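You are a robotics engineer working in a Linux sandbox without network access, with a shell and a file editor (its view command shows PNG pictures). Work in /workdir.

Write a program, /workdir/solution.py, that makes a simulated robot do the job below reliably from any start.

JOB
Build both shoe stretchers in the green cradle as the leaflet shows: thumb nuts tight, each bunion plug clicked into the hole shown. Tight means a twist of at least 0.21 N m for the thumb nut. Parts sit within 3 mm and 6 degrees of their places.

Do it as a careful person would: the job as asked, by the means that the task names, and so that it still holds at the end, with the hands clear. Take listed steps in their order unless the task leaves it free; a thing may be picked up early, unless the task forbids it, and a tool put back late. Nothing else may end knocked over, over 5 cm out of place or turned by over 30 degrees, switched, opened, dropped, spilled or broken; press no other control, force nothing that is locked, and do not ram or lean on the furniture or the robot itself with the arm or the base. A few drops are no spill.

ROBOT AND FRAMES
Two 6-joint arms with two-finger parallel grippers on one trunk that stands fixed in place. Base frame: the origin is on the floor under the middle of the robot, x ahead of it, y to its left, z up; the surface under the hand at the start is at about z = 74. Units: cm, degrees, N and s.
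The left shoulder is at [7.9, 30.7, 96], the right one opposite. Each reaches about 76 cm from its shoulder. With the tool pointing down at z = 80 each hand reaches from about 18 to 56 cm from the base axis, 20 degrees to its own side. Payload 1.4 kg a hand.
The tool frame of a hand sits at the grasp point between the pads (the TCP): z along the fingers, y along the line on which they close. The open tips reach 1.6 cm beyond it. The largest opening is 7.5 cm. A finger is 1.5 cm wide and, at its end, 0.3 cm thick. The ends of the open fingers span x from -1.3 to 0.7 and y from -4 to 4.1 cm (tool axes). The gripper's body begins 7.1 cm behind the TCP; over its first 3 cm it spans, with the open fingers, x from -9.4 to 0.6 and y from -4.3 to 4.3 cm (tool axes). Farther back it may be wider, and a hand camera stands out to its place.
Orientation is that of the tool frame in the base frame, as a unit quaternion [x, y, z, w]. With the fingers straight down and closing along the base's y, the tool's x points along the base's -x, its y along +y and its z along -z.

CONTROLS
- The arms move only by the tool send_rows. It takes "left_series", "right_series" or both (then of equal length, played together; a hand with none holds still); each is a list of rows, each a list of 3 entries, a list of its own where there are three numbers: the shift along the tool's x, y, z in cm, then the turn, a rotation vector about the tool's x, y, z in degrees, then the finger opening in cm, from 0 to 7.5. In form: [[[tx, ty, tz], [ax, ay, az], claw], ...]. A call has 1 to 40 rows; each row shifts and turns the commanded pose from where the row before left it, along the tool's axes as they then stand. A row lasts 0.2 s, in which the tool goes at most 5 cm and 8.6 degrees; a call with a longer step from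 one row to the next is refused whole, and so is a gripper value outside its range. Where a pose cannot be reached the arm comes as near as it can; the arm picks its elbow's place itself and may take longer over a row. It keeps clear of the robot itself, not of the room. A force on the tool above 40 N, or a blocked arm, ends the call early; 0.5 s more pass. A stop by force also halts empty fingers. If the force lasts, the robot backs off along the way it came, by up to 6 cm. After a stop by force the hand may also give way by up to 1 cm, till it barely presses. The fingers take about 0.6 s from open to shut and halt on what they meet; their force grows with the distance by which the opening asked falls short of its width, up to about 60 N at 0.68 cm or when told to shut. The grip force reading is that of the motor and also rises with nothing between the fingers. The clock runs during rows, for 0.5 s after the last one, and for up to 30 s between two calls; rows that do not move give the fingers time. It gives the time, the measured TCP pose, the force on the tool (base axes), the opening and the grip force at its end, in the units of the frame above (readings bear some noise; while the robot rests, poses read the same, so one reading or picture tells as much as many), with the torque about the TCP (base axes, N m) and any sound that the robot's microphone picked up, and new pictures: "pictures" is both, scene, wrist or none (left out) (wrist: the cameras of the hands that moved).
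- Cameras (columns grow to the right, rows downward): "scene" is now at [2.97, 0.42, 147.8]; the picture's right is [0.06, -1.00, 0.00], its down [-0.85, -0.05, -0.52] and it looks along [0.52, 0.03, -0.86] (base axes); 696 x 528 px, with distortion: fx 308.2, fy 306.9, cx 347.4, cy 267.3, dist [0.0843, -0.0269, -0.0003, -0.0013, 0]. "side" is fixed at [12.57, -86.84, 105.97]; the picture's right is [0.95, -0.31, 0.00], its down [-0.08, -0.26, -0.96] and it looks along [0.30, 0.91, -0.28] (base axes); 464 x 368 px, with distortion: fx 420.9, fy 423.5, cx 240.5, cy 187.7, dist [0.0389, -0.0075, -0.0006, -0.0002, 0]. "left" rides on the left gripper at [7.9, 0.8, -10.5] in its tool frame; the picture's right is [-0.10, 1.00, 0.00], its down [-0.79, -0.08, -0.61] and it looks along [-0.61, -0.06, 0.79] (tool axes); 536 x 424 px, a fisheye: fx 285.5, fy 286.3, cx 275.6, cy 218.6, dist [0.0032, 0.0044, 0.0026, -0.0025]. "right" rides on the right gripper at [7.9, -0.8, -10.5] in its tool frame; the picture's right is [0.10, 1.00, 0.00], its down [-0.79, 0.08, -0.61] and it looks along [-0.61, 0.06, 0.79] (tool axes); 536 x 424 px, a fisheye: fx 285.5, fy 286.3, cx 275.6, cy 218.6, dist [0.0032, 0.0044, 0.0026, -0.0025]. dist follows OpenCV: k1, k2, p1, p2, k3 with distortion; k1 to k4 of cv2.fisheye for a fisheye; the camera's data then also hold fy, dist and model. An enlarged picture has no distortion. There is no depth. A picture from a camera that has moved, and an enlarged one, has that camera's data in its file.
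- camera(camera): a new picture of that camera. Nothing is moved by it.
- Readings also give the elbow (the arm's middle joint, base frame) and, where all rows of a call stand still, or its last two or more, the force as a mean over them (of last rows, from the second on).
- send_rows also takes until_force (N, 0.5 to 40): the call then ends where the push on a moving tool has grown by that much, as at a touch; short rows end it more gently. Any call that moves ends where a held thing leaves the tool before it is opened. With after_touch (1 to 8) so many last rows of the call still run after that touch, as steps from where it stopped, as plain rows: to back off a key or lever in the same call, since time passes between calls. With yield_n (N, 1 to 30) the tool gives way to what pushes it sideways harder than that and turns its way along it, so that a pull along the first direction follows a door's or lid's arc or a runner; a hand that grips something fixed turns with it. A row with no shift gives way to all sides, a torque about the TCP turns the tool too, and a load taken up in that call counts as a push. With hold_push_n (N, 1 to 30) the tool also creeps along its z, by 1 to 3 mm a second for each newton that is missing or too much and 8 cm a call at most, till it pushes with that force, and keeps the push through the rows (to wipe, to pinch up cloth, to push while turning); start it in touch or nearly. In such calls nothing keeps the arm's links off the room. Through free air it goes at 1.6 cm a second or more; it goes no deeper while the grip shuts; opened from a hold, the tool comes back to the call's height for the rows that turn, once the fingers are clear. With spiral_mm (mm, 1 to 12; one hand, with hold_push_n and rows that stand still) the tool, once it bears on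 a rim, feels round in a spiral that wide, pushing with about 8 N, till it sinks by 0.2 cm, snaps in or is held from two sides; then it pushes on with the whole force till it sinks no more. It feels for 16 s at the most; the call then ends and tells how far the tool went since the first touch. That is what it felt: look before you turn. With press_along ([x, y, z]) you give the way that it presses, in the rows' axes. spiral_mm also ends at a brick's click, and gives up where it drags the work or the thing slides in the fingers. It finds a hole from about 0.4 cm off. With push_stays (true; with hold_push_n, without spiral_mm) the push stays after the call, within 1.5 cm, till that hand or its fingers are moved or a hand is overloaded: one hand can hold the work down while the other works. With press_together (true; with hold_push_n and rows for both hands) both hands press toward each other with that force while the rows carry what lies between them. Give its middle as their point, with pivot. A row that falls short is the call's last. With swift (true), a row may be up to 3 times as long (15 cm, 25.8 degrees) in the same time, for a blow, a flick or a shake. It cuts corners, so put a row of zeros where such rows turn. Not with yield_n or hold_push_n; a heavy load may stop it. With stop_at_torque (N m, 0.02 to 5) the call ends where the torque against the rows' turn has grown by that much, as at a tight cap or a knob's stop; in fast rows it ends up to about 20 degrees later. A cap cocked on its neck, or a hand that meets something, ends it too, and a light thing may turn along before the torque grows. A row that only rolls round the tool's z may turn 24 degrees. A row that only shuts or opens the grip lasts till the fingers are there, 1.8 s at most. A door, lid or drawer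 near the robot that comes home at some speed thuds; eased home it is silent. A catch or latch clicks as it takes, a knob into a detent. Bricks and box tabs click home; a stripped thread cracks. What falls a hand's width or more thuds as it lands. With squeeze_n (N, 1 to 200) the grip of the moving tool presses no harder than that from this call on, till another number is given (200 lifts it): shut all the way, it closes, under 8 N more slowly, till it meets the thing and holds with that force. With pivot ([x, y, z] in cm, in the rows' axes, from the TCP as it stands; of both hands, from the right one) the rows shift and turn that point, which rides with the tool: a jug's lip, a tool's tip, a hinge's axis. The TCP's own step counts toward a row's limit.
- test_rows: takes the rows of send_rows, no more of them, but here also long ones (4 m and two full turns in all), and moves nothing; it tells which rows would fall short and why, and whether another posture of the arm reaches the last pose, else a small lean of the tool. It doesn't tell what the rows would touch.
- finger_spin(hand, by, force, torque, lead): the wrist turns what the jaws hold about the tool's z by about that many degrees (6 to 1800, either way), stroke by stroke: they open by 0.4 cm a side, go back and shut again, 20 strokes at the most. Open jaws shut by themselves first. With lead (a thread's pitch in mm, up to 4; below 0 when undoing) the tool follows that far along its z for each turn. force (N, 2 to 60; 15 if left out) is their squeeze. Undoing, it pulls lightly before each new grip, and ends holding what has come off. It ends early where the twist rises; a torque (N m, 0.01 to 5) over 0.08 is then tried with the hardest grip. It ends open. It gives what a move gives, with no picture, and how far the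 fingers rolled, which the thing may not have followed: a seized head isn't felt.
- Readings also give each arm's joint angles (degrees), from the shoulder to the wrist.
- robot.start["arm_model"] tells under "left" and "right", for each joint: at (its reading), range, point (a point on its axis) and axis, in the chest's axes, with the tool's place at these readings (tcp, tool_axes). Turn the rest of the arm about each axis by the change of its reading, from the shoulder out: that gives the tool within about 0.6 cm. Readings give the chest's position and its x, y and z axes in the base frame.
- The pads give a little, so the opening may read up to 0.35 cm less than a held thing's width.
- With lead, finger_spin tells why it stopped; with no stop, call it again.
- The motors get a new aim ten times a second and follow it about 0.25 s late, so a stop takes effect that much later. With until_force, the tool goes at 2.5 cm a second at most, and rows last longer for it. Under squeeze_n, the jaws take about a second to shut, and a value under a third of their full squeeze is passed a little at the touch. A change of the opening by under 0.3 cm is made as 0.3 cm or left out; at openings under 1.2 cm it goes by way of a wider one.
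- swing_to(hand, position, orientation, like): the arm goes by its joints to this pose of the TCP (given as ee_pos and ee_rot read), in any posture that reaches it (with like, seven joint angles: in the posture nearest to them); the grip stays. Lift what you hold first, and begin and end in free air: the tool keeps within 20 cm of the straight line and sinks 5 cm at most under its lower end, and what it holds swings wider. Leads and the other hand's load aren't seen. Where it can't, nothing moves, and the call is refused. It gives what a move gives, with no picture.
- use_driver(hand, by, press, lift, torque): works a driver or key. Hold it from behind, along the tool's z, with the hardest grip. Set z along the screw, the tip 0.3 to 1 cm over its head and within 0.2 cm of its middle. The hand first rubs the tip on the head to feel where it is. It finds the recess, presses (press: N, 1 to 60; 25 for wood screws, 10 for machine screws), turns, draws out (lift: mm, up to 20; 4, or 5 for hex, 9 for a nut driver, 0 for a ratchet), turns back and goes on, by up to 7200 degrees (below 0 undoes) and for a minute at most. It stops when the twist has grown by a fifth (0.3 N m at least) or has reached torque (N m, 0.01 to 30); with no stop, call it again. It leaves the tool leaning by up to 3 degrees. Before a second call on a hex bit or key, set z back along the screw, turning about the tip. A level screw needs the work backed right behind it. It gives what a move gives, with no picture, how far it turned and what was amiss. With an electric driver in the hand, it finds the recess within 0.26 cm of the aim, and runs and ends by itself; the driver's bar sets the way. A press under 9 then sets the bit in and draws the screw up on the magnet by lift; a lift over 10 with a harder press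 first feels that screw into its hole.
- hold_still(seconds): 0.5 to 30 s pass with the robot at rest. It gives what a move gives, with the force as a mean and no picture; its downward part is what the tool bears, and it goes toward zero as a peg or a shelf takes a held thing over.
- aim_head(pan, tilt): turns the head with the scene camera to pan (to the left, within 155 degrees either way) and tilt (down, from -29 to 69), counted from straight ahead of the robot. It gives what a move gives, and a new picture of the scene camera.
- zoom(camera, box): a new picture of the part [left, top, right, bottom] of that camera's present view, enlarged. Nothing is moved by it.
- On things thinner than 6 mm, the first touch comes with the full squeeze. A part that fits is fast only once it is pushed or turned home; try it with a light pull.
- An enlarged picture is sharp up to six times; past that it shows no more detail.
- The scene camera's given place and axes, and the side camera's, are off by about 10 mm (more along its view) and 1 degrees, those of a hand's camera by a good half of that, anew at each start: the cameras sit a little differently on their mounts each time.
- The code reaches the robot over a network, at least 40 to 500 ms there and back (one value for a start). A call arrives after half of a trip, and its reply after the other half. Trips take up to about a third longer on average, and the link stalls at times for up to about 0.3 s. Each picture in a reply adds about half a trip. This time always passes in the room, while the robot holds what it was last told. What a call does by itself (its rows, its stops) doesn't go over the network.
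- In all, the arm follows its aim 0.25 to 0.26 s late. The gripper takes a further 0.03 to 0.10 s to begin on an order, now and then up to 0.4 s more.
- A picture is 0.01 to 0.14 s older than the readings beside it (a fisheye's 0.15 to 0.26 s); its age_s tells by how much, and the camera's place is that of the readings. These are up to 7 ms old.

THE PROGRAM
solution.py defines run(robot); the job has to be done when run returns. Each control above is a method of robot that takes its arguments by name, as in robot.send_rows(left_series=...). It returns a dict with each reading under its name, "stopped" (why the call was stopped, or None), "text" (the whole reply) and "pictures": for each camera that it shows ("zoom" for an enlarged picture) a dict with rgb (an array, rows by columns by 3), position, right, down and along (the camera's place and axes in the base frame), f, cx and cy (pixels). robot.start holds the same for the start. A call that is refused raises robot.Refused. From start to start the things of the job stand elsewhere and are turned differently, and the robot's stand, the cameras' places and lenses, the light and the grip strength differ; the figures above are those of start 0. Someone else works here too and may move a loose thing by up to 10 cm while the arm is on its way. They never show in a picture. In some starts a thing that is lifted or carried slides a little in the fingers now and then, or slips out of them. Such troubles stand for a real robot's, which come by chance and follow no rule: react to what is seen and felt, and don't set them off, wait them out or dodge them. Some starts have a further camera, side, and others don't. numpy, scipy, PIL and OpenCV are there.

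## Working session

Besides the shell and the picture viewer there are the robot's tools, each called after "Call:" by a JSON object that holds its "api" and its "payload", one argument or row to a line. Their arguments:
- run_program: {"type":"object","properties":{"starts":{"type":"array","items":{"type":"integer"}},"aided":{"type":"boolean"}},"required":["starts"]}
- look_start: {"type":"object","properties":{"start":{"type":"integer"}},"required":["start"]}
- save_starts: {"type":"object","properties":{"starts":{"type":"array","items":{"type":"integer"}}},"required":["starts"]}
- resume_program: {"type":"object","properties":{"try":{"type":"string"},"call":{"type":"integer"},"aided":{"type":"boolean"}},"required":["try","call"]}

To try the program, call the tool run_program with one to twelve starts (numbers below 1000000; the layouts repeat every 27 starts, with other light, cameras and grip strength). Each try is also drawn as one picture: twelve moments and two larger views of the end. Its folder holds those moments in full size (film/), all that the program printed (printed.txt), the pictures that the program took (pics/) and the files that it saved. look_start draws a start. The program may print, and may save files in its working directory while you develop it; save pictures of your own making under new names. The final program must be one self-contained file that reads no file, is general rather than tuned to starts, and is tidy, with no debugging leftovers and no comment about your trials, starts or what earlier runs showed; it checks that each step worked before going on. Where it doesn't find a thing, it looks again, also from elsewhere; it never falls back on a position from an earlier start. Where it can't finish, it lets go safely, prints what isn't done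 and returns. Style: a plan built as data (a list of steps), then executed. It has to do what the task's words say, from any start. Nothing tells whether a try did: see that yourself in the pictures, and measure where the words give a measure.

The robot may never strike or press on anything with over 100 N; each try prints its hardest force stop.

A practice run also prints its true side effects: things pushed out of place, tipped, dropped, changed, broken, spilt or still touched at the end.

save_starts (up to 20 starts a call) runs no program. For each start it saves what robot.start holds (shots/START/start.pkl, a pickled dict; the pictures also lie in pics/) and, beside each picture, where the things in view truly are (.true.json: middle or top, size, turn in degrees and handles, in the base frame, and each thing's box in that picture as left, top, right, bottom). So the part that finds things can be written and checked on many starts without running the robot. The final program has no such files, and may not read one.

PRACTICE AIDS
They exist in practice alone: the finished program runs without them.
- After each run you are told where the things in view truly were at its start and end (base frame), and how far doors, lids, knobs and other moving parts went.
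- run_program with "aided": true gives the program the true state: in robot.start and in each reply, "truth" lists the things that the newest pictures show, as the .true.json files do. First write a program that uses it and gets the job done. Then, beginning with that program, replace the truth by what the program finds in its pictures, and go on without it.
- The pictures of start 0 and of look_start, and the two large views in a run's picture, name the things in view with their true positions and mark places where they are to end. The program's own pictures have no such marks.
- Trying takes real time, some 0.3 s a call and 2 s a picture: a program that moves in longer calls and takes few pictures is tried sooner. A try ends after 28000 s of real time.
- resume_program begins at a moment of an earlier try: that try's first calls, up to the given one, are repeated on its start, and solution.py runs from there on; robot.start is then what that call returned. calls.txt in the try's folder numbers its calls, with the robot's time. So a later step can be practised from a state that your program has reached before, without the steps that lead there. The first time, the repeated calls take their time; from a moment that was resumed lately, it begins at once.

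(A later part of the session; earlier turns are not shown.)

```bash
cd /workdir && cat p/30_vision.py p/40_arm.py
```

```text
# ---------------------------------------------------------------------------------- vision

# How an outline of each material shows: weights on the step, from outside to inside, of
# log(R/G), log(G/B) and log brightness, and on the size of the brightness step whatever its sign.
CONTRAST = {
    'green': (-4, 0, 0, 0), 'board': (0, 5, 0, 0), 'metal': (2.5, -5, 0, 1), 'pin': (2, -4, 0, 1.5),
    'rod': (2, -3, 0, 0), 'cedar': (4, 0, 0, 0.5), 'beech': (2, 2, 0, 2.5), 'rack': (4, 0, -1, 0.5),
    'blue': (-1.2, -1.2, 0, 0), 'black': (0, -1, -1.3, 0), 'brass': (1, 2.5, 0, 0.3), 'hole': (0, 0, -2, 0),
    'rail': (0, 0, 0, 2.5), 'crease': (0, 0, 0, 2.5), 'finger': (0, 0, -1.3, 0),
}
PIXEL_NOISE = 2.
Outline = namedtuple('Outline', 'points pixels normals materials')


def tones(rgb):
    f = np.log(rgb + 8)
    return np.stack([f[..., 0] - f[..., 1], f[..., 1] - f[..., 2], f.mean(-1)], -1)


def sample(image, pixels):
    pixels = pixels.astype(np.float32)
    return cv2.remap(image, pixels[..., 0], pixels[..., 1], cv2.INTER_LINEAR, borderMode=cv2.BORDER_REPLICATE)


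class Body:
    """A shape at a pose that is known within a covariance."""

    def __init__(self, shape, T, cov=None, grow=-0.02):
        self.shape, self.T, self.cov, self.grow = shape, T, cov, grow
        self.match, self.shown = 0., 0


class View:
    """A picture, the pose of its camera and the parts of the hand that are in it."""

    def __init__(self, picture, to_bench=np.eye(4), scale=1.):
        u, _, v = np.linalg.svd(np.array([picture['right'], picture['down'], picture['along']], float).T)
        self.T = to_bench @ pose(u @ v, picture['position'])
        self.focal = np.array([picture['f'], picture.get('fy', picture['f'])]) * scale
        self.centre = (np.array([picture['cx'], picture['cy']]) + 0.5) * scale - 0.5
        self.model, self.dist = picture.get('model'), picture.get('dist')
        rgb = cv2.resize(np.asarray(picture['rgb'], np.float32), None, fx=scale, fy=scale, interpolation=cv2.INTER_AREA)
        self.rgb = cv2.GaussianBlur(rgb, (0, 0), 0.6)
        self.hand = []

    def project(self, points):
        P = (points - self.T[:3, 3]) @ self.T[:3, :3]
        x, y, z, k = P[..., 0], P[..., 1], P[..., 2], self.dist
        if self.model == 'fisheye':
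            r = np.hypot(x, y) + 1e-9
            t = np.arctan2(r, z)
            s = t * t
            scale = t * (1 + s * (k[0] + s * (k[1] + s * (k[2] + s * k[3])))) / r
            return np.stack([x * scale, y * scale], -1) * self.focal + self.centre
        x, y = x / np.maximum(z, 0.1), y / np.maximum(z, 0.1)
        if self.model == 'radial':
            s = np.minimum(x * x + y * y, 2.2)
            g = 1 + s * (k[0] + s * (k[1] + s * k[4]))
            x, y = (x * g + 2 * k[2] * x * y + k[3] * (s + 2 * x * x), y * g + k[2] * (s + 2 * y * y) + 2 * k[3] * x * y)
        return np.stack([x, y], -1) * self.focal + self.centre

    def inside(self, pixels):
        ok = ((pixels > 3) & (pixels < np.array(self.rgb.shape[1::-1]) - 4)).all(-1)
        return ok & (np.linalg.norm(pixels - self.centre, axis=-1) < 285) if self.model == 'fisheye' else ok

    def box(self, points):
        """The least part of the picture that holds these points and has the picture's proportions."""
        pixels, size = self.project(points), np.array(self.rgb.shape[1::-1], float)
        low, high = np.clip(pixels.min(0), 0, size), np.clip(pixels.max(0), 0, size)
        half = size * np.clip(((high - low) / size).max(), 0.2, 0.7) / 2
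        middle = np.clip((low + high) / 2, half, size - half)
        return [int(v) for v in np.r_[middle - half, middle + half]]

    def clear(self, points, bodies):
        """Which points are hidden neither by the bodies nor by the hand."""
        ok = np.ones(len(points), bool)
        for body in [*self.hand, *bodies]:
            N = inverse(body.T)
            ok[ok] = ~body.shape.hides(apply(N, self.T[:3, 3]), apply(N, points[ok]), body.grow)
        return ok

    def outline(self, body):
        """The edge points of a body that face the camera, a few pixels apart."""
        s, R = body.shape, body.T[:3, :3]
        rays = apply(inverse(body.T), self.T[:3, 3]) - s.points
        front1, front2 = np.einsum('ij,ij->i', rays, s.face1) > 0, np.einsum('ij,ij->i', rays, s.face2) > 0
        rim = (front1 != front2) | s.flat
        i = np.flatnonzero(np.where(s.flat, front1, rim | (front1 & front2 & s.sharp)))
        points = apply(body.T, s.points[i])
        pixels = self.project(points)
        along = self.project(points + s.tangents[i] @ R.T) - pixels
        ok = self.inside(pixels)
        run = np.cumsum(ok * np.minimum((1 + s.flat[i]) * np.linalg.norm(along, axis=1) / 3, 1))
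        ok &= np.diff(np.floor(run), prepend=0) > 0
        i, points, pixels, along = i[ok], points[ok], pixels[ok], along[ok]
        normals = unit(np.c_[-along[:, 1], along[:, 0]])
        normals[((self.project(points + 0.01 * s.outward[i] @ R.T) - pixels) * normals).sum(1) < 0] *= -1
        return Outline(points, pixels, normals, np.where(rim[i], s.material[i], 'crease'))

    def edges(self, line, reach):
        """Along each normal of an outline: the offsets of the likeliest edges and how well they suit."""
        steps = np.arange(-reach - 3, reach + 4)
        rays = line.pixels[:, None] + steps[:, None] * line.normals[:, None]
        aside = (line.normals[:, ::-1] * [-1, 1])[:, None]
        profile = sum(sample(self.rgb, rays + k * aside) for k in (-1, 0, 1)) / 3
        slope = np.linalg.norm(profile[:, 2:] - profile[:, :-2], axis=2)
        before, here, after = slope[:, 1:-3], slope[:, 2:-2], slope[:, 3:-1]
        F = tones(profile)
        step = (F[:, :-6] + F[:, 1:-5] - F[:, 5:-1] - F[:, 6:]) / 2
        weights = np.array([CONTRAST[m] for m in line.materials])
        suit = (step * weights[:, None, :3]).sum(2) + np.abs(step[..., 2]) * weights[:, 3:]
        suit = np.where((here > before) & (here >= after), np.clip(suit - 0.1, 0, 1) * here / (here + 8), 0)
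        offsets = steps[3:-3] + 0.5 * (after - before) / np.maximum(2 * here - before - after, 1e-6)
        best = np.argsort(-suit, 1)[:, :4]
        return np.take_along_axis(offsets, best, 1), np.take_along_axis(suit, best, 1)

    def gradient(self, line):
        """How far each point moves along its normal, in pixels, for a shift along each bench axis."""
        return np.stack([((self.project(line.points + 1e-3 * e) - line.pixels) * line.normals).sum(1) * 1e3
                         for e in (X, Y, Z)], 1)


def search(J, offsets, suit, reach):
    """The parameters, each of unit spread, that lay the most outline points on edges."""
    pick = RANDOM.permutation(len(J))[:250]
    J, offsets, suit = J[pick], offsets[pick], suit[pick]
    grid, n = np.arange(-reach - 1, reach + 1.1, 0.5), J.shape[1]
    mean, best, spread = np.zeros(n), np.zeros(n), np.eye(n)
    for width in np.geomspace(max(reach / 6, 1.2), 1, 6):
        table = (suit[:, None] * np.exp(-0.5 * ((grid[:, None] - offsets[:, None]) / width) ** 2)).max(2)
        table[:, [0, -1]] = 0
        tries = np.vstack([best, mean + RANDOM.standard_normal((600, n)) @ spread.T])
        at = np.clip(np.round((tries @ J.T + reach + 1) * 2), 0, len(grid) - 1).astype(int)
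        score = table[np.arange(len(J)), at].sum(1) * 60 / max(len(J), 60) - 0.25 * (tries ** 2).sum(1)
        top = tries[np.argsort(-score)[:25]]
        best, mean = top[0], (top.mean(0) + top[0]) / 2
        spread = np.linalg.cholesky(1.5 * np.cov(top.T) + 1e-3 * np.eye(n))
    return best


def root(cov):
    values, vectors = np.linalg.eigh(cov)
    return vectors * np.sqrt(np.maximum(values, 0))


def align(views, bodies, others=(), eye=None, held=None):
    """Moves the bodies, within their covariances, till their outlines lie on the edges in the views.

    The others only hide things. The eye is a body that carries the camera, the hand and the held
    body along; it is moved as well. Sets each body's cov, match (0 to 1) and shown (points in view).
    """
    movers = [b for b in (*bodies, eye) if b is not None and b.cov is not None]
    blocks = {b: slice(6 * i, 6 * i + 6) for i, b in enumerate(movers)}
    priors = {b: (b.T, root(b.cov)) for b in movers}
    riders = [(r, inverse(eye.T) @ r.T) for v in views for r in (v, *v.hand, held) if r] if eye else []
    z = np.zeros(6 * len(movers))

    def place():
        for b, (T, spread) in priors.items():
            b.T = nudge(T, spread @ z[blocks[b]])
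        for rider, T in riders:
            rider.T = nudge(eye.T @ T, priors[held][1] @ z[blocks[held]]) if rider is held else eye.T @ T

    def measure(chosen, span):
        rows = []
        for view in views:
            lines = [view.outline(b) for b in chosen]
            ok = view.clear(np.vstack([line.points for line in lines]), [*bodies, *others])
            for b, line, keep in zip(chosen, lines, np.split(ok, np.cumsum([len(line.points) for line in lines]))):
                if keep.sum() >= 4:
                    line = Outline(*[column[keep] for column in line])
                    g, J = view.gradient(line), np.zeros((keep.sum(), len(z)))
                    for mover, sign in ((b, 1), (None if b is held else eye, -1)):
                        if mover in blocks:
                            lever = np.cross(line.points - mover.T[:3, 3], g)
                            J[:, blocks[mover]] = sign * np.c_[g, lever] @ priors[mover][1]
                    rows.append((b, view, line, J))
        if not rows:
            return None
        J = np.vstack([row[3] for row in rows])
        reach = 4 if span is None else int(np.clip(3 * np.percentile(np.linalg.norm(J[:, span], axis=1), 80) + 2, 4, 50))
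        offsets, suit = map(np.vstack, zip(*[view.edges(line, reach) for _, view, line, _ in rows]))
        return J, offsets, suit, reach, np.concatenate([[bodies.index(row[0])] * len(row[3]) for row in rows])

    vague = [b for b in bodies if b.cov is not None and b.cov[0, 0] + b.cov[1, 1] > 0.12 ** 2]
    for mover in [eye] * (eye is not None) + vague:
        chosen = [b for b in bodies if b is not held and b not in vague] if mover is eye else [mover]
        for scale in (1., 0.3):
            seen = measure(chosen, blocks[mover]) if chosen else None
            if seen is None or seen[3] <= 4:
                break
            J, offsets, suit, reach, _ = seen
            z[blocks[mover]] += scale * search(scale * J[:, blocks[mover]], offsets, suit, reach)
            place()
            if reach < 12:
                break
    info, weight, owner = np.eye(len(z)), np.zeros(0), np.zeros(0)
    for widths in ((2.5, 2, 1.5, 1.2), (1.2, 1, 1, 1)):
        seen = measure(bodies, None)
        if seen is None:
            break
        J, offsets, suit, _, owner = seen
        dz = np.zeros(len(z))
        for width in widths:
            votes = suit * np.exp(-0.5 * ((offsets - (J @ dz)[:, None]) / width) ** 2)
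            total = votes.sum(1)
            aim, weight = (votes * offsets).sum(1) / (total + 1e-12), total / (total + 0.15)
            info = J.T @ (J * weight[:, None]) / PIXEL_NOISE ** 2 + np.eye(len(z))
            dz = np.linalg.solve(info, J.T @ (weight * aim) / PIXEL_NOISE ** 2 - z)
        z += dz
        place()
    posterior = np.linalg.inv(info)
    for b, (_, spread) in priors.items():
        b.cov = spread @ posterior[blocks[b], blocks[b]] @ spread.T
    for i, b in enumerate(bodies):
        b.shown = int((owner == i).sum())
        b.match = weight[owner == i].mean() if b.shown else 0.


# ---------------------------------------------------------------------------------- arms

JOINTS = [0, 1, 3, 4, 5, 6]
LEAST_BEND = 28 * DEG
PLAY = np.array([0.22, 0.09, 0.07, 0.06, 0.09, 0.09]) * DEG      # half the backlash of each joint
FRICTION = np.array([0.27, 0.65, 0.55, 0.45, 0.4, 0.4]) * DEG    # how far each joint trails its aim
SCATTER = np.array([0.1, 0.3, 0.3, 0.17, 0.13, 0.12]) * DEG      # how far off it ends a small move
STIFFNESS = np.array([8000, 8000, 8000, 1000, 1000, 1000])       # N cm for each radian
# Spreads of the errors of an arm: its foot, joint zeros, sag, joint scales, backlash, the links,
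# the camera's mount, and what is left over near one posture, at the joints and at the tool.
FLAWS = np.r_[[1.] * 3, [1. * DEG] * 3, [1.7 * DEG] * 6, [0.5 * DEG] * 6, [0.6 * DEG] * 6, [0.05 * DEG] * 6,
              [0.15 * DEG] * 15, [0.5] * 3, [0.5 * DEG] * 3, [0.07 * DEG] * 6, [0.05] * 3, [0.12 * DEG] * 3]


class Chain:
    """The geometry of one arm, as its motors count it."""

    def __init__(self, model, chest):
        self.q0, self.limits = np.array(model['at'])[JOINTS] * DEG, np.array(model['range'])[JOINTS] * DEG
        self.points = apply(chest, np.array(model['point'])[JOINTS])
        self.axes = unit(np.array(model['axis'])[JOINTS]) @ chest[:3, :3].T
        u, _, v = np.linalg.svd(np.array(model['tool_axes']).T)
        self.T0 = chest @ pose(u @ v, model['tcp'])
        foot, shoulder, elbow, wrist, across, roll = self.points
        crossing = roll + self.axes[5] * ((across - roll) @ self.axes[5])
        self.crossing = apply(inverse(self.T0), crossing)
        self.shoulder = np.hypot(*(shoulder - foot)[:2]), shoulder[2]
        self.links = np.linalg.norm(elbow - shoulder), np.linalg.norm(wrist - elbow)
        self.wrist = np.linalg.norm(crossing - wrist)
        self.zero, self.signs = np.zeros(6), np.ones(6)
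        self.signs = np.sign(self.solve(self.forward(self.q0 + 0.01)[0]) - self.solve(self.T0))
        self.zero = self.q0 - self.solve(self.T0)

    def forward(self, q):
        """The tool's pose, its Jacobian and the frames of the links, each with its origin on its joint."""
        T, links = np.eye(4), []
        for R, point in zip(turn(self.axes * (q - self.q0)[:, None]), self.points):
            T = T @ pose(R, point - R @ point)
            links.append(pose(T[:3, :3], apply(T, point)))
        links, T = np.array(links), T @ self.T0
        axes = (links[:, :3, :3] @ self.axes[..., None])[..., 0]
        return T, np.vstack([np.cross(axes, T[:3, 3] - links[:, :3, 3]).T, axes.T]), links

    def solve(self, T):
        """Joint angles for any array of poses; the elbow comes out straight where they are too far."""
        x, a = T[..., :3, 0], T[..., :3, 2]
        W = T[..., :3, :3] @ self.crossing + T[..., :3, 3]
        dx, dy = W[..., 0] - self.points[0, 0], W[..., 1] - self.points[0, 1]
        bearing = np.arctan2(dy, dx)
        c, s = np.cos(bearing), np.sin(bearing)
        pitch = np.arctan2(a[..., 0] * c + a[..., 1] * s, -a[..., 2])
        cp, sp = np.cos(pitch), np.sin(pitch)
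        ahead = np.stack([c * cp, s * cp, sp], -1)
        roll = np.arctan2((x * np.cross(a, ahead)).sum(-1), -(x * ahead).sum(-1))
        r = np.hypot(dx, dy) - self.shoulder[0] - self.wrist * sp
        h = W[..., 2] - self.shoulder[1] + self.wrist * cp
        upper, lower = self.links
        bend = np.arccos(np.clip((r * r + h * h - upper ** 2 - lower ** 2) / (2 * upper * lower), -1, 1))
        rise = np.arctan2(h, r) + np.arctan2(lower * np.sin(bend), upper + lower * np.cos(bend))
        side = np.arcsin(np.clip(a[..., 1] * c - a[..., 0] * s, -1, 1))
        return np.stack([-bearing, -rise, bend, rise - bend - pitch, side, roll], -1) * self.signs + self.zero

    def slack(self, q):
        """How well the joints keep from their ends, and the elbow from being too straight to hold still."""
        ends = np.minimum(q - self.limits[:, 0], self.limits[:, 1] - q).min(-1)
        return np.minimum(2 * ends - 4 * DEG, q[..., 2] - self.zero[2] - LEAST_BEND) / DEG


class Arm:
    """One arm. It learns from pictures where its tool truly is, and leads its joints against their friction."""

    def __init__(self, robot, name):
        self.robot, self.name, self.side, self.to_bench = robot, name, 1 if name == 'left' else -1, np.eye(4)
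        self.chain = self.geometry()
        self.flaws, self.cov = np.zeros(len(FLAWS)), np.diag(FLAWS ** 2)
        self.q, self.play = self.chain.q0, np.zeros(6)
        self.bias, self.friction = np.zeros(6), FRICTION.copy()
        self.aim, self.claw, self.squeeze, self.held = None, robot.start[name + '_gripper_width'], None, None
        self.read(robot.start)
        self.camera = inverse(self.read_pose) @ View(robot.start['pictures'][name]).T
        self.mount, self.mount_cov = np.eye(4), doubt(0.45, 0.45, 0.5, 0.5)

    def geometry(self):
        start = self.robot.start
        chest = pose(np.array(start['chest axes']).T, start['chest position'])
        return Chain(start['arm_model'][self.name], self.to_bench @ chest)

    def refer_to(self, to_bench):
        self.to_bench = to_bench
        self.chain = self.geometry()

    def read(self, reply, path=()):
        """Takes over the readings of a reply; the path tells from which side each joint came."""
        self.reply, self.width = reply, reply[self.name + '_gripper_width']
        R = Rotation.from_quat(reply[self.name + '_ee_rot']).as_matrix()
        self.read_pose = self.to_bench @ pose(R, reply[self.name + '_ee_pos'])
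        q = np.array(reply[self.name + '_joint angles'])[JOINTS] * DEG
        T, J, _ = self.chain.forward(q)
        weights = np.r_[[0.04 * DEG / 0.015] * 3, [1.] * 3] ** 2
        q = q + np.linalg.solve(J.T @ (J * weights[:, None]) + np.eye(6), J.T @ (weights * between(T, self.read_pose)))
        steps = np.diff([self.q, *path, q], axis=0)
        if len(path):
            steps = np.vstack([steps[:-2], steps[-2:].sum(0)]) if len(path) == 1 else steps[:-1]
        for step in steps:
            self.play = np.clip(self.play - step / PLAY, -1, 1)
        moved = np.linalg.norm(q - self.q)
        keep = np.r_[np.ones(len(FLAWS) - 12), [np.exp(-moved / (3 * DEG))] * 6, [np.exp(-moved / (25 * DEG))] * 6]
        self.flaws = self.flaws * keep
        self.cov = self.cov * np.outer(keep, keep) + np.diag((1 - keep ** 2) * FLAWS ** 2)
        self.q = q

    def model(self, q, play):
        """The true pose of the tool at these motor angles, its Jacobian, and how the flaws bear on it."""
        T, J, links = self.chain.forward(q)
        T = T @ self.mount
        lever = np.cross(T[:3, 3] - 10 * T[:3, 2] - links[:, :3, 3], -Z) / 30
        tilts = [carry(L[:3, 3], T[:3, 3])[:, 3:] @ L[:3, :3] for L in links[:5]]
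        effect = np.hstack([carry(links[0, :3, 3], T[:3, 3]), J, J * (lever * J[3:].T).sum(1), J * (q - self.chain.q0),
                            J * play, *tilts, np.kron(np.eye(2), T[:3, :3]), J, np.eye(6)])
        return nudge(T, effect @ self.flaws + J @ (PLAY * play)), J, effect

    def tool(self):
        return self.model(self.q, self.play)[0]

    def tool_cov(self):
        effect = self.model(self.q, self.play)[2]
        return effect @ self.cov @ effect.T

    def learn(self, T, cov):
        """Takes in that the tool was seen at T, within cov."""
        expected, _, effect = self.model(self.q, self.play)
        prior = effect @ self.cov @ effect.T
        gain = self.cov @ effect.T @ np.linalg.inv(prior)
        self.cov = self.cov - gain @ (prior - cov) @ gain.T
        for _ in range(3):
            self.flaws = self.flaws + gain @ between(self.tool(), T)

    def rough_joints(self, tools):
        """Nearly the joint angles for an array of true tool poses."""
        foot = shift(*self.chain.points[0])
        return self.chain.solve(foot @ inverse(nudge(foot, self.flaws[:6])) @ tools) - self.flaws[6:12]

    def joints(self, T, play=np.zeros(6)):
        """The motor angles that bring the tool truly to T."""
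        q = self.rough_joints(T)
        for _ in range(10):
            if self.chain.slack(q) < -18:
                break
            now, J, _ = self.model(q, play)
            step = np.linalg.solve(J, between(now, T))
            q = q + step * min(1, 0.2 / (np.abs(step).max() + 1e-9))
            if np.abs(step).max() < 1e-4 and self.chain.slack(q) > -10:
                return q
        raise Trouble(f'the {self.name} arm does not reach that far')

    def reset(self, q=None):
        """Sets the commanded pose afresh, by default to where the arm stands, which takes any push off it."""
        self.aim = self.q + self.bias if q is None else q
        T = inverse(self.to_bench) @ self.chain.forward(self.aim)[0]
        self.read(self.robot.swing_to(hand=self.name, position=T[:3, 3].tolist(), like=np.insert(self.aim / DEG, 2, 0).tolist(),
                                      orientation=Rotation.from_matrix(T[:3, :3]).as_quat().tolist()))

    def send(self, aims, claw=None, path=(), **options):
        """Commands these motor angles, one for each row. Returns why the call was stopped, if it was."""
        self.claw = self.claw if claw is None else float(np.clip(claw, 0, 7.5))
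        rows, T = [], self.chain.forward(self.aim)[0]
        for aim in aims:
            first, goal = self.aim, self.chain.forward(aim)[0]
            step = between(T, goal)
            parts = int(max(np.linalg.norm(step[:3]) / 4.5, np.linalg.norm(step[3:]) / (8 * DEG))) + 1
            for k in range(1, parts + 1):
                after = goal if k == parts else self.chain.forward(first + (aim - first) * k / parts)[0]
                row = inverse(T) @ after
                rows.append([row[:3, 3].tolist(), (rotvec(row[:3, :3]) / DEG).tolist(), self.claw])
                T = after
            self.aim = aim
        for k in range(0, len(rows), 40):
            reply = self.robot.send_rows(**{self.name + '_series': rows[k:k + 40]}, **options)
            if reply['stopped']:
                break
        self.read(reply, () if reply['stopped'] else path)
        if reply['stopped'] or 'hold_push_n' in options:
            self.aim = None
        return reply['stopped']

    def follow(self, path, claw=None, free=True, torque=None):
        """Takes the links through these joint angles, each motor leading by its friction and backlash.

        From a move through free air the arm also learns how much lead it needs. Given a torque, it
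        stops where it meets that much, and tells whether it did.
        """
        if self.aim is None:
            self.reset()
        before, last, aims = self.q, self.q + PLAY * self.play, []
        way, aim = np.zeros(6), self.aim
        for q in path:
            moving = np.abs(q - last) > 0.04 * DEG
            way, last = np.where(moving, np.sign(q - last), way), np.where(moving, q, last)
            aim = np.where(way != 0, q + self.bias + way * (self.friction + PLAY), aim)
            aims.append(aim)
        stopped = self.send([*aims, aim], claw, path, **({'stop_at_torque': torque} if torque else {}))
        if stopped and not (torque and 'torque' in stopped):
            raise Trouble(f'the {self.name} arm stopped: {stopped}')
        if not free:
            return bool(stopped)
        surprise = np.clip(self.aim - self.q - self.bias - way * self.friction, -DEG, DEG) * np.abs(way)
        stuck = (self.q - before) * way < 0.03 * DEG if len(path) == 1 else np.zeros(6, bool)
        surprise = np.where(stuck, way * np.maximum(surprise * way, 0.2 * DEG), surprise)
        self.bias = np.clip(self.bias + 0.35 * surprise, -2.5 * DEG, 2.5 * DEG)
        self.friction = np.clip(self.friction + 0.25 * surprise * way, 0.5 * FRICTION, 2 * FRICTION)

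    def line(self, A, B, step=1.5):
        """Joint angles along the straight way from one tool pose to another."""
        twist = between(A, B)
        count = int(max(np.linalg.norm(twist[:3]) / step, np.linalg.norm(twist[3:]) / (6 * DEG))) + 1
        return [self.joints(nudge(A, twist * k / count)) for k in range(1, count + 1)]

    def move(self, T, claw=None, step=1.5, free=True):
        self.follow(self.line(self.tool(), T, step), claw, free)

    def settle(self, T, seats, height):
        """Holds the hand so far over T that sinking brings the seats, points in the tool frame, exactly there.

        Each joint that moves adds its own scatter, so only those are moved that are worth it. The joints
        of the wrist stick on small steps, so they take a run-up, from the side that lifts the seats.
        """
        subsets = [np.flatnonzero([k >> j & 1 for j in range(6)]) for k in range(1, 64)]
        for tried in range(10):
            now, J, _ = self.model(self.q, self.play)
            maps = [carry(now[:3, 3], seat)[:3] for seat in apply(now, seats)]
            rise = np.mean(maps, 0)[2]
            landed = np.eye(6) - np.outer(J[:, 1], rise) / (rise @ J[:, 1])
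            W = np.vstack([*[m[:2] @ landed / (0.055 * len(maps) ** 0.5) for m in maps],
                           landed[3:] / ([[1.6], [1.6], [6]] * np.array(DEG)), rise / 0.4])
            miss, A = W @ between(now, T), W @ J
            miss[-1] += height / 0.4
            if miss @ miss < 1.2 + 0.15 * tried:
                return
            noise, options = (A ** 2).sum(0) * SCATTER ** 2, []
            for some in subsets:
                step = np.zeros(6)
                step[some] = np.linalg.solve(A[:, some].T @ A[:, some] + np.eye(len(some)) / (4 * DEG) ** 2, A[:, some].T @ miss)
                step[np.abs(step) < 0.045 * DEG] = 0
                if step.any():
                    options.append((((miss - A @ step) ** 2).sum() + 0.6 * noise[step != 0].sum(), step))
            if options:
                step = min(options, key=lambda option: option[0])[1]
                goal = self.q + PLAY * self.play + step
                run_up = np.where((step != 0) & (np.arange(6) > 2), np.sign(rise @ J) * 2.2 * DEG, 0)
                self.follow([goal + run_up] * 2 * int(run_up.any()) + [goal])

    def sink(self, depth, point):
        """Lowers a point of the tool frame by turning the shoulder alone, so that no other joint adds its scatter."""
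        now, J, _ = self.model(self.q, self.play)
        rate = carry(now[:3, 3], apply(now, point))[2] @ J[:, 1]
        steps = np.linspace(0, -depth / rate, int(depth / 0.2) + 2)[1:]
        self.follow([self.q + PLAY * self.play + step * np.eye(6)[1] for step in steps], free=False)

    def push(self, force, point):
        """Bears straight down for a moment at a point of the tool frame. Tells whether something clicked.

        Each motor leads by just the torque that this takes, so that the hand neither slides nor turns.
        """
        if self.aim is None:
            self.reset()
        now, J, _ = self.model(self.q, self.play)
        lead = -force * carry(now[:3, 3], apply(now, point))[2] @ J / STIFFNESS
        self.send([self.aim + share * lead for share in (0.15, 0.3, 0.5, 0.7, 0.85, 1, 1, 1, 0.7, 0.4, 0.15, 0, 0)])
        return 'click' in self.reply['text']

    def seek(self, force, width):
        """Presses down and feels round in a spiral of this width in mm, till what it holds drops in."""
        if self.aim is None:
            self.reset()
        self.send([self.aim] * 10, hold_push_n=force, spiral_mm=width, press_along=(-self.tool()[2, :3]).tolist())
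        return 'click' in self.reply['text']

    def grip(self, claw, squeeze=None, wait=1):
        """Opens or shuts the fingers while the arm stays where it is."""
        if self.aim is None:
            self.reset()
        self.send([self.aim] * wait, claw, **({'squeeze_n': squeeze} if squeeze else {}))

    def picture(self, box=None):
        """A view from the hand's camera, posed by the arm's model."""
        if box:
            return self.pose_view(View(self.robot.zoom(camera=self.name, box=box)['pictures']['zoom'], scale=0.5))
        return self.pose_view(View(self.robot.camera(camera=self.name)['pictures'][self.name]))

    def fingers(self, tool):
        return [Body(shape, tool @ shift(0, side * self.width / 2, 0)) for side, shape in FINGERS.items()]

    def pose_view(self, view):
        tool = self.tool()
        view.T, view.hand = tool @ inverse(self.mount) @ self.camera, [*self.fingers(tool), Body(PALM, tool)]
        for body in view.hand:
            body.grow = 0.12
        return view

    def find_mount(self, view):
        """Works out how the camera sits on the hand from where the fingers are in a view just taken."""
        view.T, view.hand = inverse(self.mount) @ self.camera, []
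        eye = Body(None, view.T, self.mount_cov)
        align([view], self.fingers(np.eye(4)), eye=eye)
        self.mount, self.mount_cov = self.camera @ inverse(eye.T), eye.cov + doubt(0.03, 0.03, 0.05, 0.05)
        self.pose_view(view)
```

```bash
cd /workdir && cat p/50_kinds.py p/60_scene.py
```

```text
# ---------------------------------------------------------------------------------- the parts and the hand

def hand_points():
    """Points on the hand: place in the tool frame, side of the finger that carries it (or 0), and coarseness."""
    rings, rows = np.array(FINGER_RINGS), []
    for z in (1.58, 1.45, 1., 0.5, 0., -0.5, -1.05, -1.8, -2.7, -3.6, -4.2, -4.8, -5.8):
        x0, x1, y0, y1 = [np.interp(-z, -rings[:, 0], rings[:, k]) for k in range(1, 5)]
        coarse = int(z < -1.1)
        xs = np.linspace(x0, x1, int((x1 - x0) / (0.5 + 0.7 * coarse)) + 2)
        rows += [(x, side * y, z, side, coarse) for side in (1, -1) for x, y in [(x0, y0), (x1, y0), *zip(xs, [y1] * len(xs))]]
    rim = [(x, y) for x in np.linspace(-9, 0.5, 7) for y in np.linspace(-4.4, 4.4, 7) if x in (-9, 0.5) or abs(y) > 4]
    rows += [(x, y, z, 0, 2) for x, y in rim for z in (-6.6, -8.8)]
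    rows += [(-4.4 + 3 * np.cos(a), 3 * np.sin(a), z, 0, 2) for a in np.arange(8) * np.pi / 4 for z in (-11, -14, -17, -20)]
    rows += [(x, 0, -12, 0, 2) for x in np.arange(0, 8, 1.5)]
    rows += [(x, y, z, 0, 2) for x, z in ((7.4, -11.9), (8.9, -10.4), (10.7, -12.2), (9.2, -13.6)) for y in (-1.7, 0, 1.7)]
    rows = np.array(rows)
    return rows[:, :3], rows[:, 3:4] * Y / 2, rows[:, 4].astype(int)


HAND, HAND_SPREAD, HAND_GRAIN = hand_points()
Grip = namedtuple('Grip', 'tool middle width opening cost')


class Kind:
    """One sort of part: its shape and colour, and how it can lie, be held and be put in.

    rests: the part's directions that can point up, the usual one first; stages: those to put it down on.
    holds: middle of the grip, closing axis, width, finger clearance and cost. The fingers may come from
    any side around the closing axis. seats: the points that must meet their counterparts; gap: how high
    over its place the part stays if they miss; slide: how high over it the hand may leave it to slide home.
    A round part is the same all round its z axis.
    """

    def __init__(self, name, shape, colour, rests, stages, holds, squeeze, seats, gap, anchor=None, round=False, slide=0.):
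        self.name, self.shape, self.colour, self.squeeze, self.round = name, shape, colour, squeeze, round
        self.seats, self.gap, self.slide = np.array(seats, float), gap, slide
        self.rests, self.stages = [[upright(unit(np.array(up, float))) for up in ups] for ups in (rests, stages)]
        self.anchor = shape.middle if anchor is None else np.array(anchor)
        self.hull = shape.points[np.unique(np.round(shape.points / 0.8), axis=0, return_index=True)[1]]
        self.grips = []
        for middle, axis, width, room, cost in holds:
            y = np.array(axis, float)
            start = unit(np.cross(np.cross(y, -Z), y)) if abs(y[2]) < 0.9 else X
            for sign in (1,) if round and abs(y[2]) < 0.9 else (1, -1):
                for z in turn(np.arange(0, 360, 5 if round else 10)[:, None] * DEG * y) @ start:
                    for pad, shallow in (((0.15, 0, 1.15), 0.4), ((0., 0, 0.7), 0.)):
                        tool = pose(np.c_[np.cross(sign * y, z), sign * y, z], middle) @ pose(p=-np.array(pad))
                        if shape.distance(apply(tool, (HAND + HAND_SPREAD * width)[HAND_GRAIN == 2])).min() > 0.4:
                            self.grips.append(Grip(tool, np.array(middle), width, min(width + 2 * room, 7.5), cost + shallow))
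        self.tools = np.array([g.tool for g in self.grips])

    def height(self, R):
        """How high the part's origin is over flat ground when it is turned by R."""
        return -(self.shape.corners @ R[2]).min()

    def alike(self, T, step=15):
        """All poses that cannot be told from T; a round part's first one has its y axis level."""
        if not self.round:
            return T[None]
        level = T @ pose(turn(np.arctan2(T[2, 1], T[2, 0]) * Z))
        return level @ pose(spins(step))

    def nearest(self, T, U):
        """Of the poses that cannot be told from T, the one that is turned most like U."""
        M = T[:3, :3].T @ U[:3, :3]
        return T @ pose(turn(np.arctan2(M[1, 0] - M[0, 1], M[0, 0] + M[1, 1]) * Z)) if self.round else T


def tilts(*degrees):
    return [(np.sin(a * DEG), 0, np.cos(a * DEG)) for a in degrees]


def toe_kind(side, wood):
    holds = [((x, -0.015 * side, 1.5), Y, 3.57, 0.45, cost) for x, cost in ((-0.4, 0.), (1.2, 0.5))]
    holds.append(((-4.6, -0.15 * side, 2.5), Y, 3.32, 0.5, 2.))
    holds.append(((0.2, -0.4 * side, 1.34), Z, 2.68, 0.7, 2.))
    return Kind(f"{'left' if side > 0 else 'right'} {wood} toe half", toe_shape(side, wood), wood,
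                [Z, Y, -Y, (-0.1, 0, -1)], [Z, side * Y], holds, 40,
                [(TOE_HOLES[i][0], -HOLE_LINE * side, 0) for i in (1, 3)], 3.2, slide=0.6)


def heel_kind(wood):
    holds = [((0.8, 0, 1.4), Y, 5.39, 0.8, 0.), ((0.05, 0, 1.4), X, 6.3, 0.6, 1.), ((0.9, 0, 1.4), Z, 2.8, 0.7, 2.)]
    return Kind(f'{wood} heel block', heel_shape(wood), wood, [Z, -Z, Y, -Y, -X], [Z, Y, -Y, -X], holds, 40,
                [(0, 0, 0), (2.1, 0, 0)], 4.2)


def plug_kind(name, r, colour, rests):
    holds = [((0, 0, 0.5), Y, 2 * r, 0.55, 0.), ((0, 0, 0.8), Y, 2 * r, 0.55, 0.2), ((0, 0, 0.3), Z, 2.2, 0.6, 3.)]
    return Kind(name, plug_shape(r, colour), colour, rests, [X], holds, 25, [(0, 0, -0.8)], 0.8, (0, 0, 0.62), round=True)


SPINDLE = Kind('spindle', spindle_shape(), 'black', [Z, (0, 1, 0.3), (0, -1, 0.3), (0.14, 0, -1)], [Z],
               [((x, 0, 1.4), Y, 0.66, 1., cost) for x, cost in ((-1., 0.), (-3., 1.5), (1., 1.5))], 60,
               [(-8.45, 0, 0), (8., 0, 0)], 0.55, (-14, 0, 1.4))
TOES = {(wood, side): toe_kind(side, wood) for wood in ('beech', 'cedar') for side in (1, -1)}
HEELS = {wood: heel_kind(wood) for wood in ('beech', 'cedar')}
NUT = Kind('thumb nut', nut_shape(), 'brass', tilts(0, 41, 90, 180), [Z, X],
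           [((0, 0, 0.2), Y, 2.78, 0.6, 0.), ((0, 0, 0), Z, 1.8, 0.6, 2.)], 30, [(0, 0, -0.9)], 1.4, (0, 0, 0.27), round=True)
SMALL_PLUG = plug_kind('small bunion plug', 0.8, 'blue', tilts(90, 0, 52, 152, 180))
LARGE_PLUG = plug_kind('large bunion plug', 1.15, 'black', tilts(0, 39, 90, 160, 180))

# ---------------------------------------------------------------------------------- the scene

TABLE_TOP = 74.                                         # in the robot's base frame
WORK_AREA = (-22.5, 34., -58., 48.)                     # where loose parts can lie
NEIGHBOURS = [((9.5, 60, -90, -50), 1.5), ((8, 60, -90, -75), 14.)]     # the things of the job next door
PLATFORM = ((-20, 16.8, -42, 42), 90.5)                 # under the shoulders, in the robot's base frame
GOOD_MATCH = 0.42
RESTING = doubt(0.03, 0, 0, 0.3)


class Part(Body):
    """A part that has been seen. It is loose, or held, or seated at its place in the job."""

    def __init__(self, kind, T, cov):
        super().__init__(kind.shape, T, cov)
        self.kind, self.seated, self.barred = kind, False, []
        self.grip = self.grasp = self.in_hand = None

    @property
    def middle(self):
        return apply(self.T, self.shape.middle)

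    def take_up(self, tool, grip):
        """Notes how the part comes to sit in the hand, whose pads centre and square it as they shut."""
        T = self.kind.nearest(inverse(tool) @ self.T, inverse(grip.tool))
        R = turn(np.cross(T[:3, :3] @ grip.tool[:3, 1], Y)) @ T[:3, :3]
        self.grip = grip
        self.grasp = self.in_hand = pose(R, apply(T, grip.middle) * (1, 0, 1) - R @ grip.middle)

    def play(self, tool, slide, twist):
        """The covariance of the held part's pose, if it can slide and twist so much between the pads."""
        A = carry(apply(self.T, self.grip.middle), self.T[:3, 3]) @ np.kron(np.eye(2), tool[:3, :3])
        return A @ np.diag(np.r_[slide, 0.05, slide, twist * DEG * np.array([0.6, 1, 0.6])] ** 2) @ A.T


def rectangle(x0, x1, y0, y1, z):
    return np.array([(x0, y0, z), (x1, y0, z), (x1, y1, z), (x0, y1, z)], float)


class Relief:
    """The height of whatever stands at each place, in several maps that are grown by a margin."""
    MARGINS = (0., 0.12, 0.27, 0.45, 0.7, 1., 1.4)
    ORIGIN, SCALE = np.array([-62., -95.]), 10

    def __init__(self, pieces):
        self.maps = np.full((len(self.MARGINS), 1250, 1750), TABLE, np.float32)
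        for piece in sorted(pieces, key=lambda piece: piece[:, 2].max()):
            rim = cv2.convexHull(np.round(self.cell(piece)[:, ::-1] * 8).astype(np.int32))
            for margin, layer in zip(self.MARGINS, self.maps):
                cv2.fillConvexPoly(layer, rim, float(piece[:, 2].max()), shift=3)
                if margin:
                    cv2.polylines(layer, [rim], True, float(piece[:, 2].max()), int(round(2 * margin * self.SCALE)), shift=3)

    def cell(self, points):
        return (points[..., :2] - self.ORIGIN) * self.SCALE

    def height(self, points, layer=0):
        cell = np.clip(self.cell(points) + 0.5, 0, np.array(self.maps.shape[1:]) - 1).astype(int)
        return self.maps[layer, cell[..., 0], cell[..., 1]]

    def crowding(self, tools, opening):
        """A cost for how close the hand comes to things at each of these poses; infinite where it touches."""
        local = HAND + HAND_SPREAD * np.reshape(opening, (-1, 1, 1))
        points = local @ np.swapaxes(tools[:, :3, :3], 1, 2) + tools[:, None, :3, 3]
        layer, above = np.array([1, 2, 4])[HAND_GRAIN], np.array([0.08, 0.3, 0.5])[HAND_GRAIN]
        cost = np.zeros(len(tools))
        for extra, price in enumerate((np.inf, 2.5, 0.7)):
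            gaps = points[..., 2] - self.height(points, layer + extra) - above * (1 + 0.6 * extra)
            cost += np.where(gaps.min(1) < 0, price, 0)
        return cost


def pieces_of(body):
    return [apply(body.T, piece) for piece in body.shape.pieces]


def board_tones(view):
    """The picture's tones, less those of the bare board in it."""
    if not hasattr(view, 'tones'):
        spots = np.array([(x, side * y, 0.) for x in range(-16, 17, 2) for y in range(14, 38, 2) for side in (1, -1)])
        spots = spots[view.inside(view.project(spots))]
        spots = spots[view.clear(spots, [])]
        view.tones = tones(view.rgb)
        view.tones -= np.median(sample(view.tones, view.project(spots)[None])[0], 0) if len(spots) > 8 else (0.15, 0.32, 5.)
    return view.tones


def coloured(view, colour):
    """Where in the picture a thing of this colour may be."""
    red, yellow, light = np.moveaxis(board_tones(view), 2, 0)
    if colour == 'beech':
        edges = np.hypot(cv2.Sobel(light, -1, 1, 0), cv2.Sobel(light, -1, 0, 1)) > 0.3
        wood = (np.abs(red - 0.04) < 0.13) & (np.abs(yellow) < 0.22)
        size = max(3, int(3 * view.focal[0] / view.T[2, 3]))
        return cv2.blur((edges & wood).astype(np.float32), (size, size)) * cv2.blur(wood.astype(np.float32), (5, 5)) > 0.02
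    return {'blue': (red < -0.4) & (yellow < -0.55), 'black': (light < -0.7) & (yellow < -0.12) & (np.abs(red + 0.14) < 0.2),
            'brass': (yellow > 0.25) & (red < 0.3), 'cedar': (red > 0.24) & (yellow < 0.4), 'paper': light > -0.3}[colour]


def edge_maps(view, materials, size):
    """For each material and each of twelve directions: how well an edge within size pixels suits."""
    F = board_tones(view)
    dx, dy = cv2.Sobel(F, -1, 1, 0) * 0.4, cv2.Sobel(F, -1, 0, 1) * 0.4
    maps = []
    for material in materials:
        weights = np.array(CONTRAST[material], np.float32)
        gx, gy = -dx @ weights[:3], -dy @ weights[:3]
        for a in np.arange(12) * np.pi / 6:
            c, s = np.float32(np.cos(a)), np.float32(np.sin(a))
            suit = c * gx + s * gy - 0.7 * np.abs(c * gy - s * gx)
            suit += weights[3] * (np.abs(c * dx[..., 2] + s * dy[..., 2]) - 0.7 * np.abs(c * dy[..., 2] - s * dx[..., 2]))
            maps.append(cv2.blur(cv2.dilate(np.clip(suit - 0.05, 0, 0.5), np.ones((size, size))), (size, size)))
    return np.reshape(maps, (len(materials), 12, *F.shape[:2]))


def likely_poses(view, shape, anchor, rotations, seeds, spacing, count):
    """Of all these rotations with the anchor at any of the seeds, the few whose outline suits the picture best."""
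    materials = sorted({*shape.material, 'crease'})
    size = int(1.5 * spacing * view.focal[0] / np.linalg.norm(seeds.mean(0) - view.T[:3, 3])) | 1
    maps, found = edge_maps(view, materials, size), []
    tiles = np.unique(np.floor(seeds[:, :2] / 14), axis=0, return_inverse=True)[1].ravel()
    for tile in range(tiles.max() + 1):
        here = seeds[tiles == tile]
        middle = here[np.argmin(np.linalg.norm(here - here.mean(0), axis=1))]
        for R in rotations:
            line = view.outline(Body(shape, pose(R, middle - R @ anchor)))
            if len(line.points) < 8:
                continue
            points, _, normals, kinds = [column[::len(line.points) // 90 + 1] for column in line]
            pixels = view.project(points - middle + here[:, None])
            inside = view.inside(pixels)
            u, v = np.moveaxis(np.where(inside[..., None], pixels + 0.5, 0).astype(int), 2, 0)
            way = np.round(np.arctan2(normals[:, 1], normals[:, 0]) * 6 / np.pi).astype(int) % 12
            scores = (maps[np.searchsorted(materials, kinds), way, v, u] * inside).mean(1)
            found += [(scores[k], pose(R, here[k] - R @ anchor)) for k in np.argsort(-scores)[:4]]
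    chosen = []
    for _, T in sorted(found, key=lambda item: -item[0]):
        gaps = [(np.linalg.norm(apply(T, anchor) - apply(U, anchor)), np.linalg.norm(T[:3, :3] - U[:3, :3])) for U in chosen]
        near = [turned for gap, turned in gaps if gap < 1.6]
        if len(near) < 3 and all(turned > 0.8 for turned in near):
            chosen.append(T)
            if len(chosen) == count:
                break
    return chosen


def silhouette_test(view, middle):
    """Learns the colours of a round part and its surroundings. Gives a test of how much of it a body covers."""
    patch = np.stack(np.meshgrid(*[np.linspace(-2.3, 2.3, 47)] * 2), -1)
    centre, scale = view.project(middle), view.focal[0] / np.linalg.norm(middle - view.T[:3, 3])
    F, r = tones(sample(view.rgb, centre + patch * scale)) * (1, 1, 0.45), np.linalg.norm(patch, axis=-1)
    own, other = [np.sort(np.linalg.norm(F[:, :, None] - F[where][::3], axis=-1), -1)[..., :4].mean(-1)
                  for where in (r < 0.55, r > 2.)]
    likeness = np.clip(2 * (other - own) / (other + own + 0.02), -1, 1)

    def cover(body):
        mask = np.zeros((188, 188), np.uint8)
        for piece in pieces_of(body):
            corners = (view.project(piece) - centre) / scale * 40 + 93.5
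            cv2.fillConvexPoly(mask, cv2.convexHull(np.round(corners * 8).astype(np.int32)), 255, shift=3)
        return (cv2.resize(mask, (47, 47), interpolation=cv2.INTER_AREA) * likeness).sum() / 25500
    return cover


class Scene:
    """What is known of the bench and of the parts on it."""

    def __init__(self, to_bench):
        self.bench, self.leaflet, self.parts = Body(BENCH, np.eye(4)), None, []
        self.ground = Relief(pieces_of(self.bench))
        self.fixed = pieces_of(self.bench) + [rectangle(*box, top) for box, top in NEIGHBOURS]
        self.fixed.append(apply(to_bench, rectangle(*PLATFORM[0], PLATFORM[1])))

    def bodies(self):
        return [self.bench, *self.parts]

    def relief(self, without=None):
        sheet = [apply(self.leaflet.T, rectangle(x, x + 1, -21.2, 21.2, 0.4)) for x in range(30)] if self.leaflet else []
        return Relief(self.fixed + sheet + [piece for part in self.parts if part is not without for piece in pieces_of(part)])

    def find_leaflet(self, view):
        seeds = np.array([(x, y, TABLE) for x in np.arange(18, 34, 1.) for y in np.arange(-22, 22, 1.)])
        rotations = turn(np.arange(-16, 17, 2)[:, None] * DEG * Z) @ turn(-63.5 * DEG * Y)
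        sheets = [Body(LEAFLET, T, doubt(0.6, 0.1, 0.7, 2)) for T in likely_poses(view, LEAFLET, np.zeros(3), rotations, seeds, 1., 4)]
        for sheet in sheets:
            align([view], [sheet])
        self.leaflet = max(sheets, key=lambda sheet: sheet.match)

    def others(self, part):
        return [body for body in self.bodies() if body is not part]

    def lay(self, part, views):
        """Sets a part flat on the ground if the pictures bear that out, which makes its pose surer."""
        kind, R = part.kind, part.T[:3, :3]
        if kind.round:
            return self.orient(part, views)
        up = max((rest[2] for rest in kind.rests), key=lambda up: up @ R[2])
        flat = upright(R @ up) @ R
        floor = self.ground.height(part.middle)
        trial = Part(kind, pose(flat, part.middle - flat @ kind.shape.middle), doubt(0.1, 0.01, 0.2, 4))
        trial.T[2, 3] = floor + kind.height(flat)
        corners = apply(trial.T, kind.hull)
        if (R @ up)[2] > np.cos(25 * DEG) and (corners[:, 2] - self.ground.height(corners)).min() > -0.3:
            align(views, [trial], self.others(part))
            if trial.match > part.match - 0.025:
                part.T, part.cov, part.match = trial.T, trial.cov, trial.match

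    def orient(self, part, views):
        """Works out which way a round part points, trying how it can rest on the ground or lean on something."""
        kind, middle, others = part.kind, apply(part.T, part.kind.anchor), self.others(part)
        ring = middle + rectangle(-0.7, 0.7, -0.7, 0.7, 0.2)
        views = [view for view in views if view.inside(view.project(ring)).all() and view.clear(ring, others[1:]).all()]
        views = sorted(views, key=lambda view: np.linalg.norm(middle - view.T[:3, 3]) / view.focal[0])[:3]
        tests, ranked = [silhouette_test(view, middle) for view in views], []

        def cover(body):
            return np.mean([test(body) for test in tests])

        leaning = [upright(np.array(up)) for up in tilts(20, 55, 90, 125, 160)]
        for k, rest in enumerate(kind.rests + leaning if views else []):
            resting, trials = k < len(kind.rests), []
            for R in spins(360 if abs(rest[2, 2]) > 0.999 else 30) @ rest:
                T = pose(R, middle - R @ kind.anchor)
                corners = apply(T, kind.shape.corners)
                drop = (corners[:, 2] - self.ground.height(corners)).min() * resting
                if abs(drop) < 0.6:
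                    trials.append(Part(kind, shift(0, 0, -drop) @ T, doubt(0.2, 0.02, 1, 15) if resting else doubt(0.2, 0.2, 12, 12)))
            for trial in sorted(trials, key=cover)[-2:]:
                align(views, [trial], others)
                ranked.append((trial.match + 0.4 * cover(trial) + 0.1 * resting + 0.04 * (k == 0), trial))
        if ranked:
            best = max(ranked, key=lambda item: item[0])[1]
            part.T, part.cov, part.match, part.shown = best.T, best.cov, best.match, best.shown

    def candidates(self, kind, view, views, unusual):
        """Parts of this kind that show in the view and are not known yet, each fitted to all the views."""
        mask, spacing = coloured(view, kind.colour), 0.35 if kind.round else 0.7
        x0, x1, y0, y1 = WORK_AREA
        grid = np.stack(np.meshgrid(np.arange(x0, x1, spacing), np.arange(y0, y1, spacing), 0.), -1).reshape(-1, 3)
        rests = kind.rests if kind.round else kind.rests[1:] if unusual else kind.rests[:1]
        hiders = [Body(b.shape, b.T, grow=0.25) for b in self.parts + [self.leaflet] if b]
        anchor_height = np.mean([kind.height(R) + R[2] @ kind.anchor for R in rests])
        seeds = grid + (self.ground.height(grid) + anchor_height)[:, None] * Z
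        pixels = view.project(seeds)
        inside = view.inside(pixels)
        seeds, (u, v) = seeds[inside], np.round(pixels[inside]).astype(int).T
        seeds = seeds[cv2.erode(mask.astype(np.uint8), np.ones((3, 3)))[v, u] > 0]
        seeds = seeds[view.clear(seeds, hiders)]
        if len(seeds) < 3:
            return []
        yaws = spins(30 if kind.round else 5 if kind is SPINDLE else 10)
        rotations = [yaw @ R for R in rests for yaw in (yaws[:1] if kind.round and abs(R[2, 2]) > 0.99 else yaws)]
        found = []
        for T in likely_poses(view, kind.shape, kind.anchor, rotations, seeds, spacing, 12 if kind.round else 6):
            part = Part(kind, T, doubt(0.3, 0.3, 14, 14) if kind.round else doubt(0.5, 0.25, 3, 4))
            prior = part.cov
            align([view], [part], self.bodies())
            if part.match > 0.7 * GOOD_MATCH:
                part.cov = prior
                align(views, [part], self.bodies())
                found.append(part)
        return [part for part in found if part.match > (GOOD_MATCH if kind is SPINDLE else 0.55) and part.shown > 15 * kind.shape.radius ** 0.7]

    def forget(self, views):
        """Strikes out the loose parts that are no longer where they were."""
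        for part in [part for part in self.parts if not part.seated]:
            trial = Part(part.kind, part.T, doubt(0.15, 0.1, 1, 1))
            align(views, [trial], self.others(part))
            if trial.shown > 10 and trial.match < 0.8 * GOOD_MATCH:
                self.parts.remove(part)

    def find(self, wanted, views, unusual=False, fresh=None):
        """Adds parts that the fresh views show, till there are as many of each kind as wanted says."""
        def lacks(kind):
            return sum(part.kind is kind for part in self.parts) < wanted[kind]

        for view in fresh or views:
            for colour in ('cedar', 'blue', 'brass', 'black', 'beech'):
                found = [part for kind in wanted if kind.colour == colour and lacks(kind) and not (unusual and kind.round)
                         for part in self.candidates(kind, view, views, unusual)]
                for part in sorted(found, key=lambda part: -part.match - 0.02 * part.shape.radius):
                    points = apply(part.T, part.kind.hull)
                    if lacks(part.kind) and all((other.shape.distance(apply(inverse(other.T), points)) < 0).mean() < 0.08
                                                for other in self.parts):
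                        self.lay(part, views)
                        self.parts.append(part)
        return [kind for kind in wanted if lacks(kind)]
```

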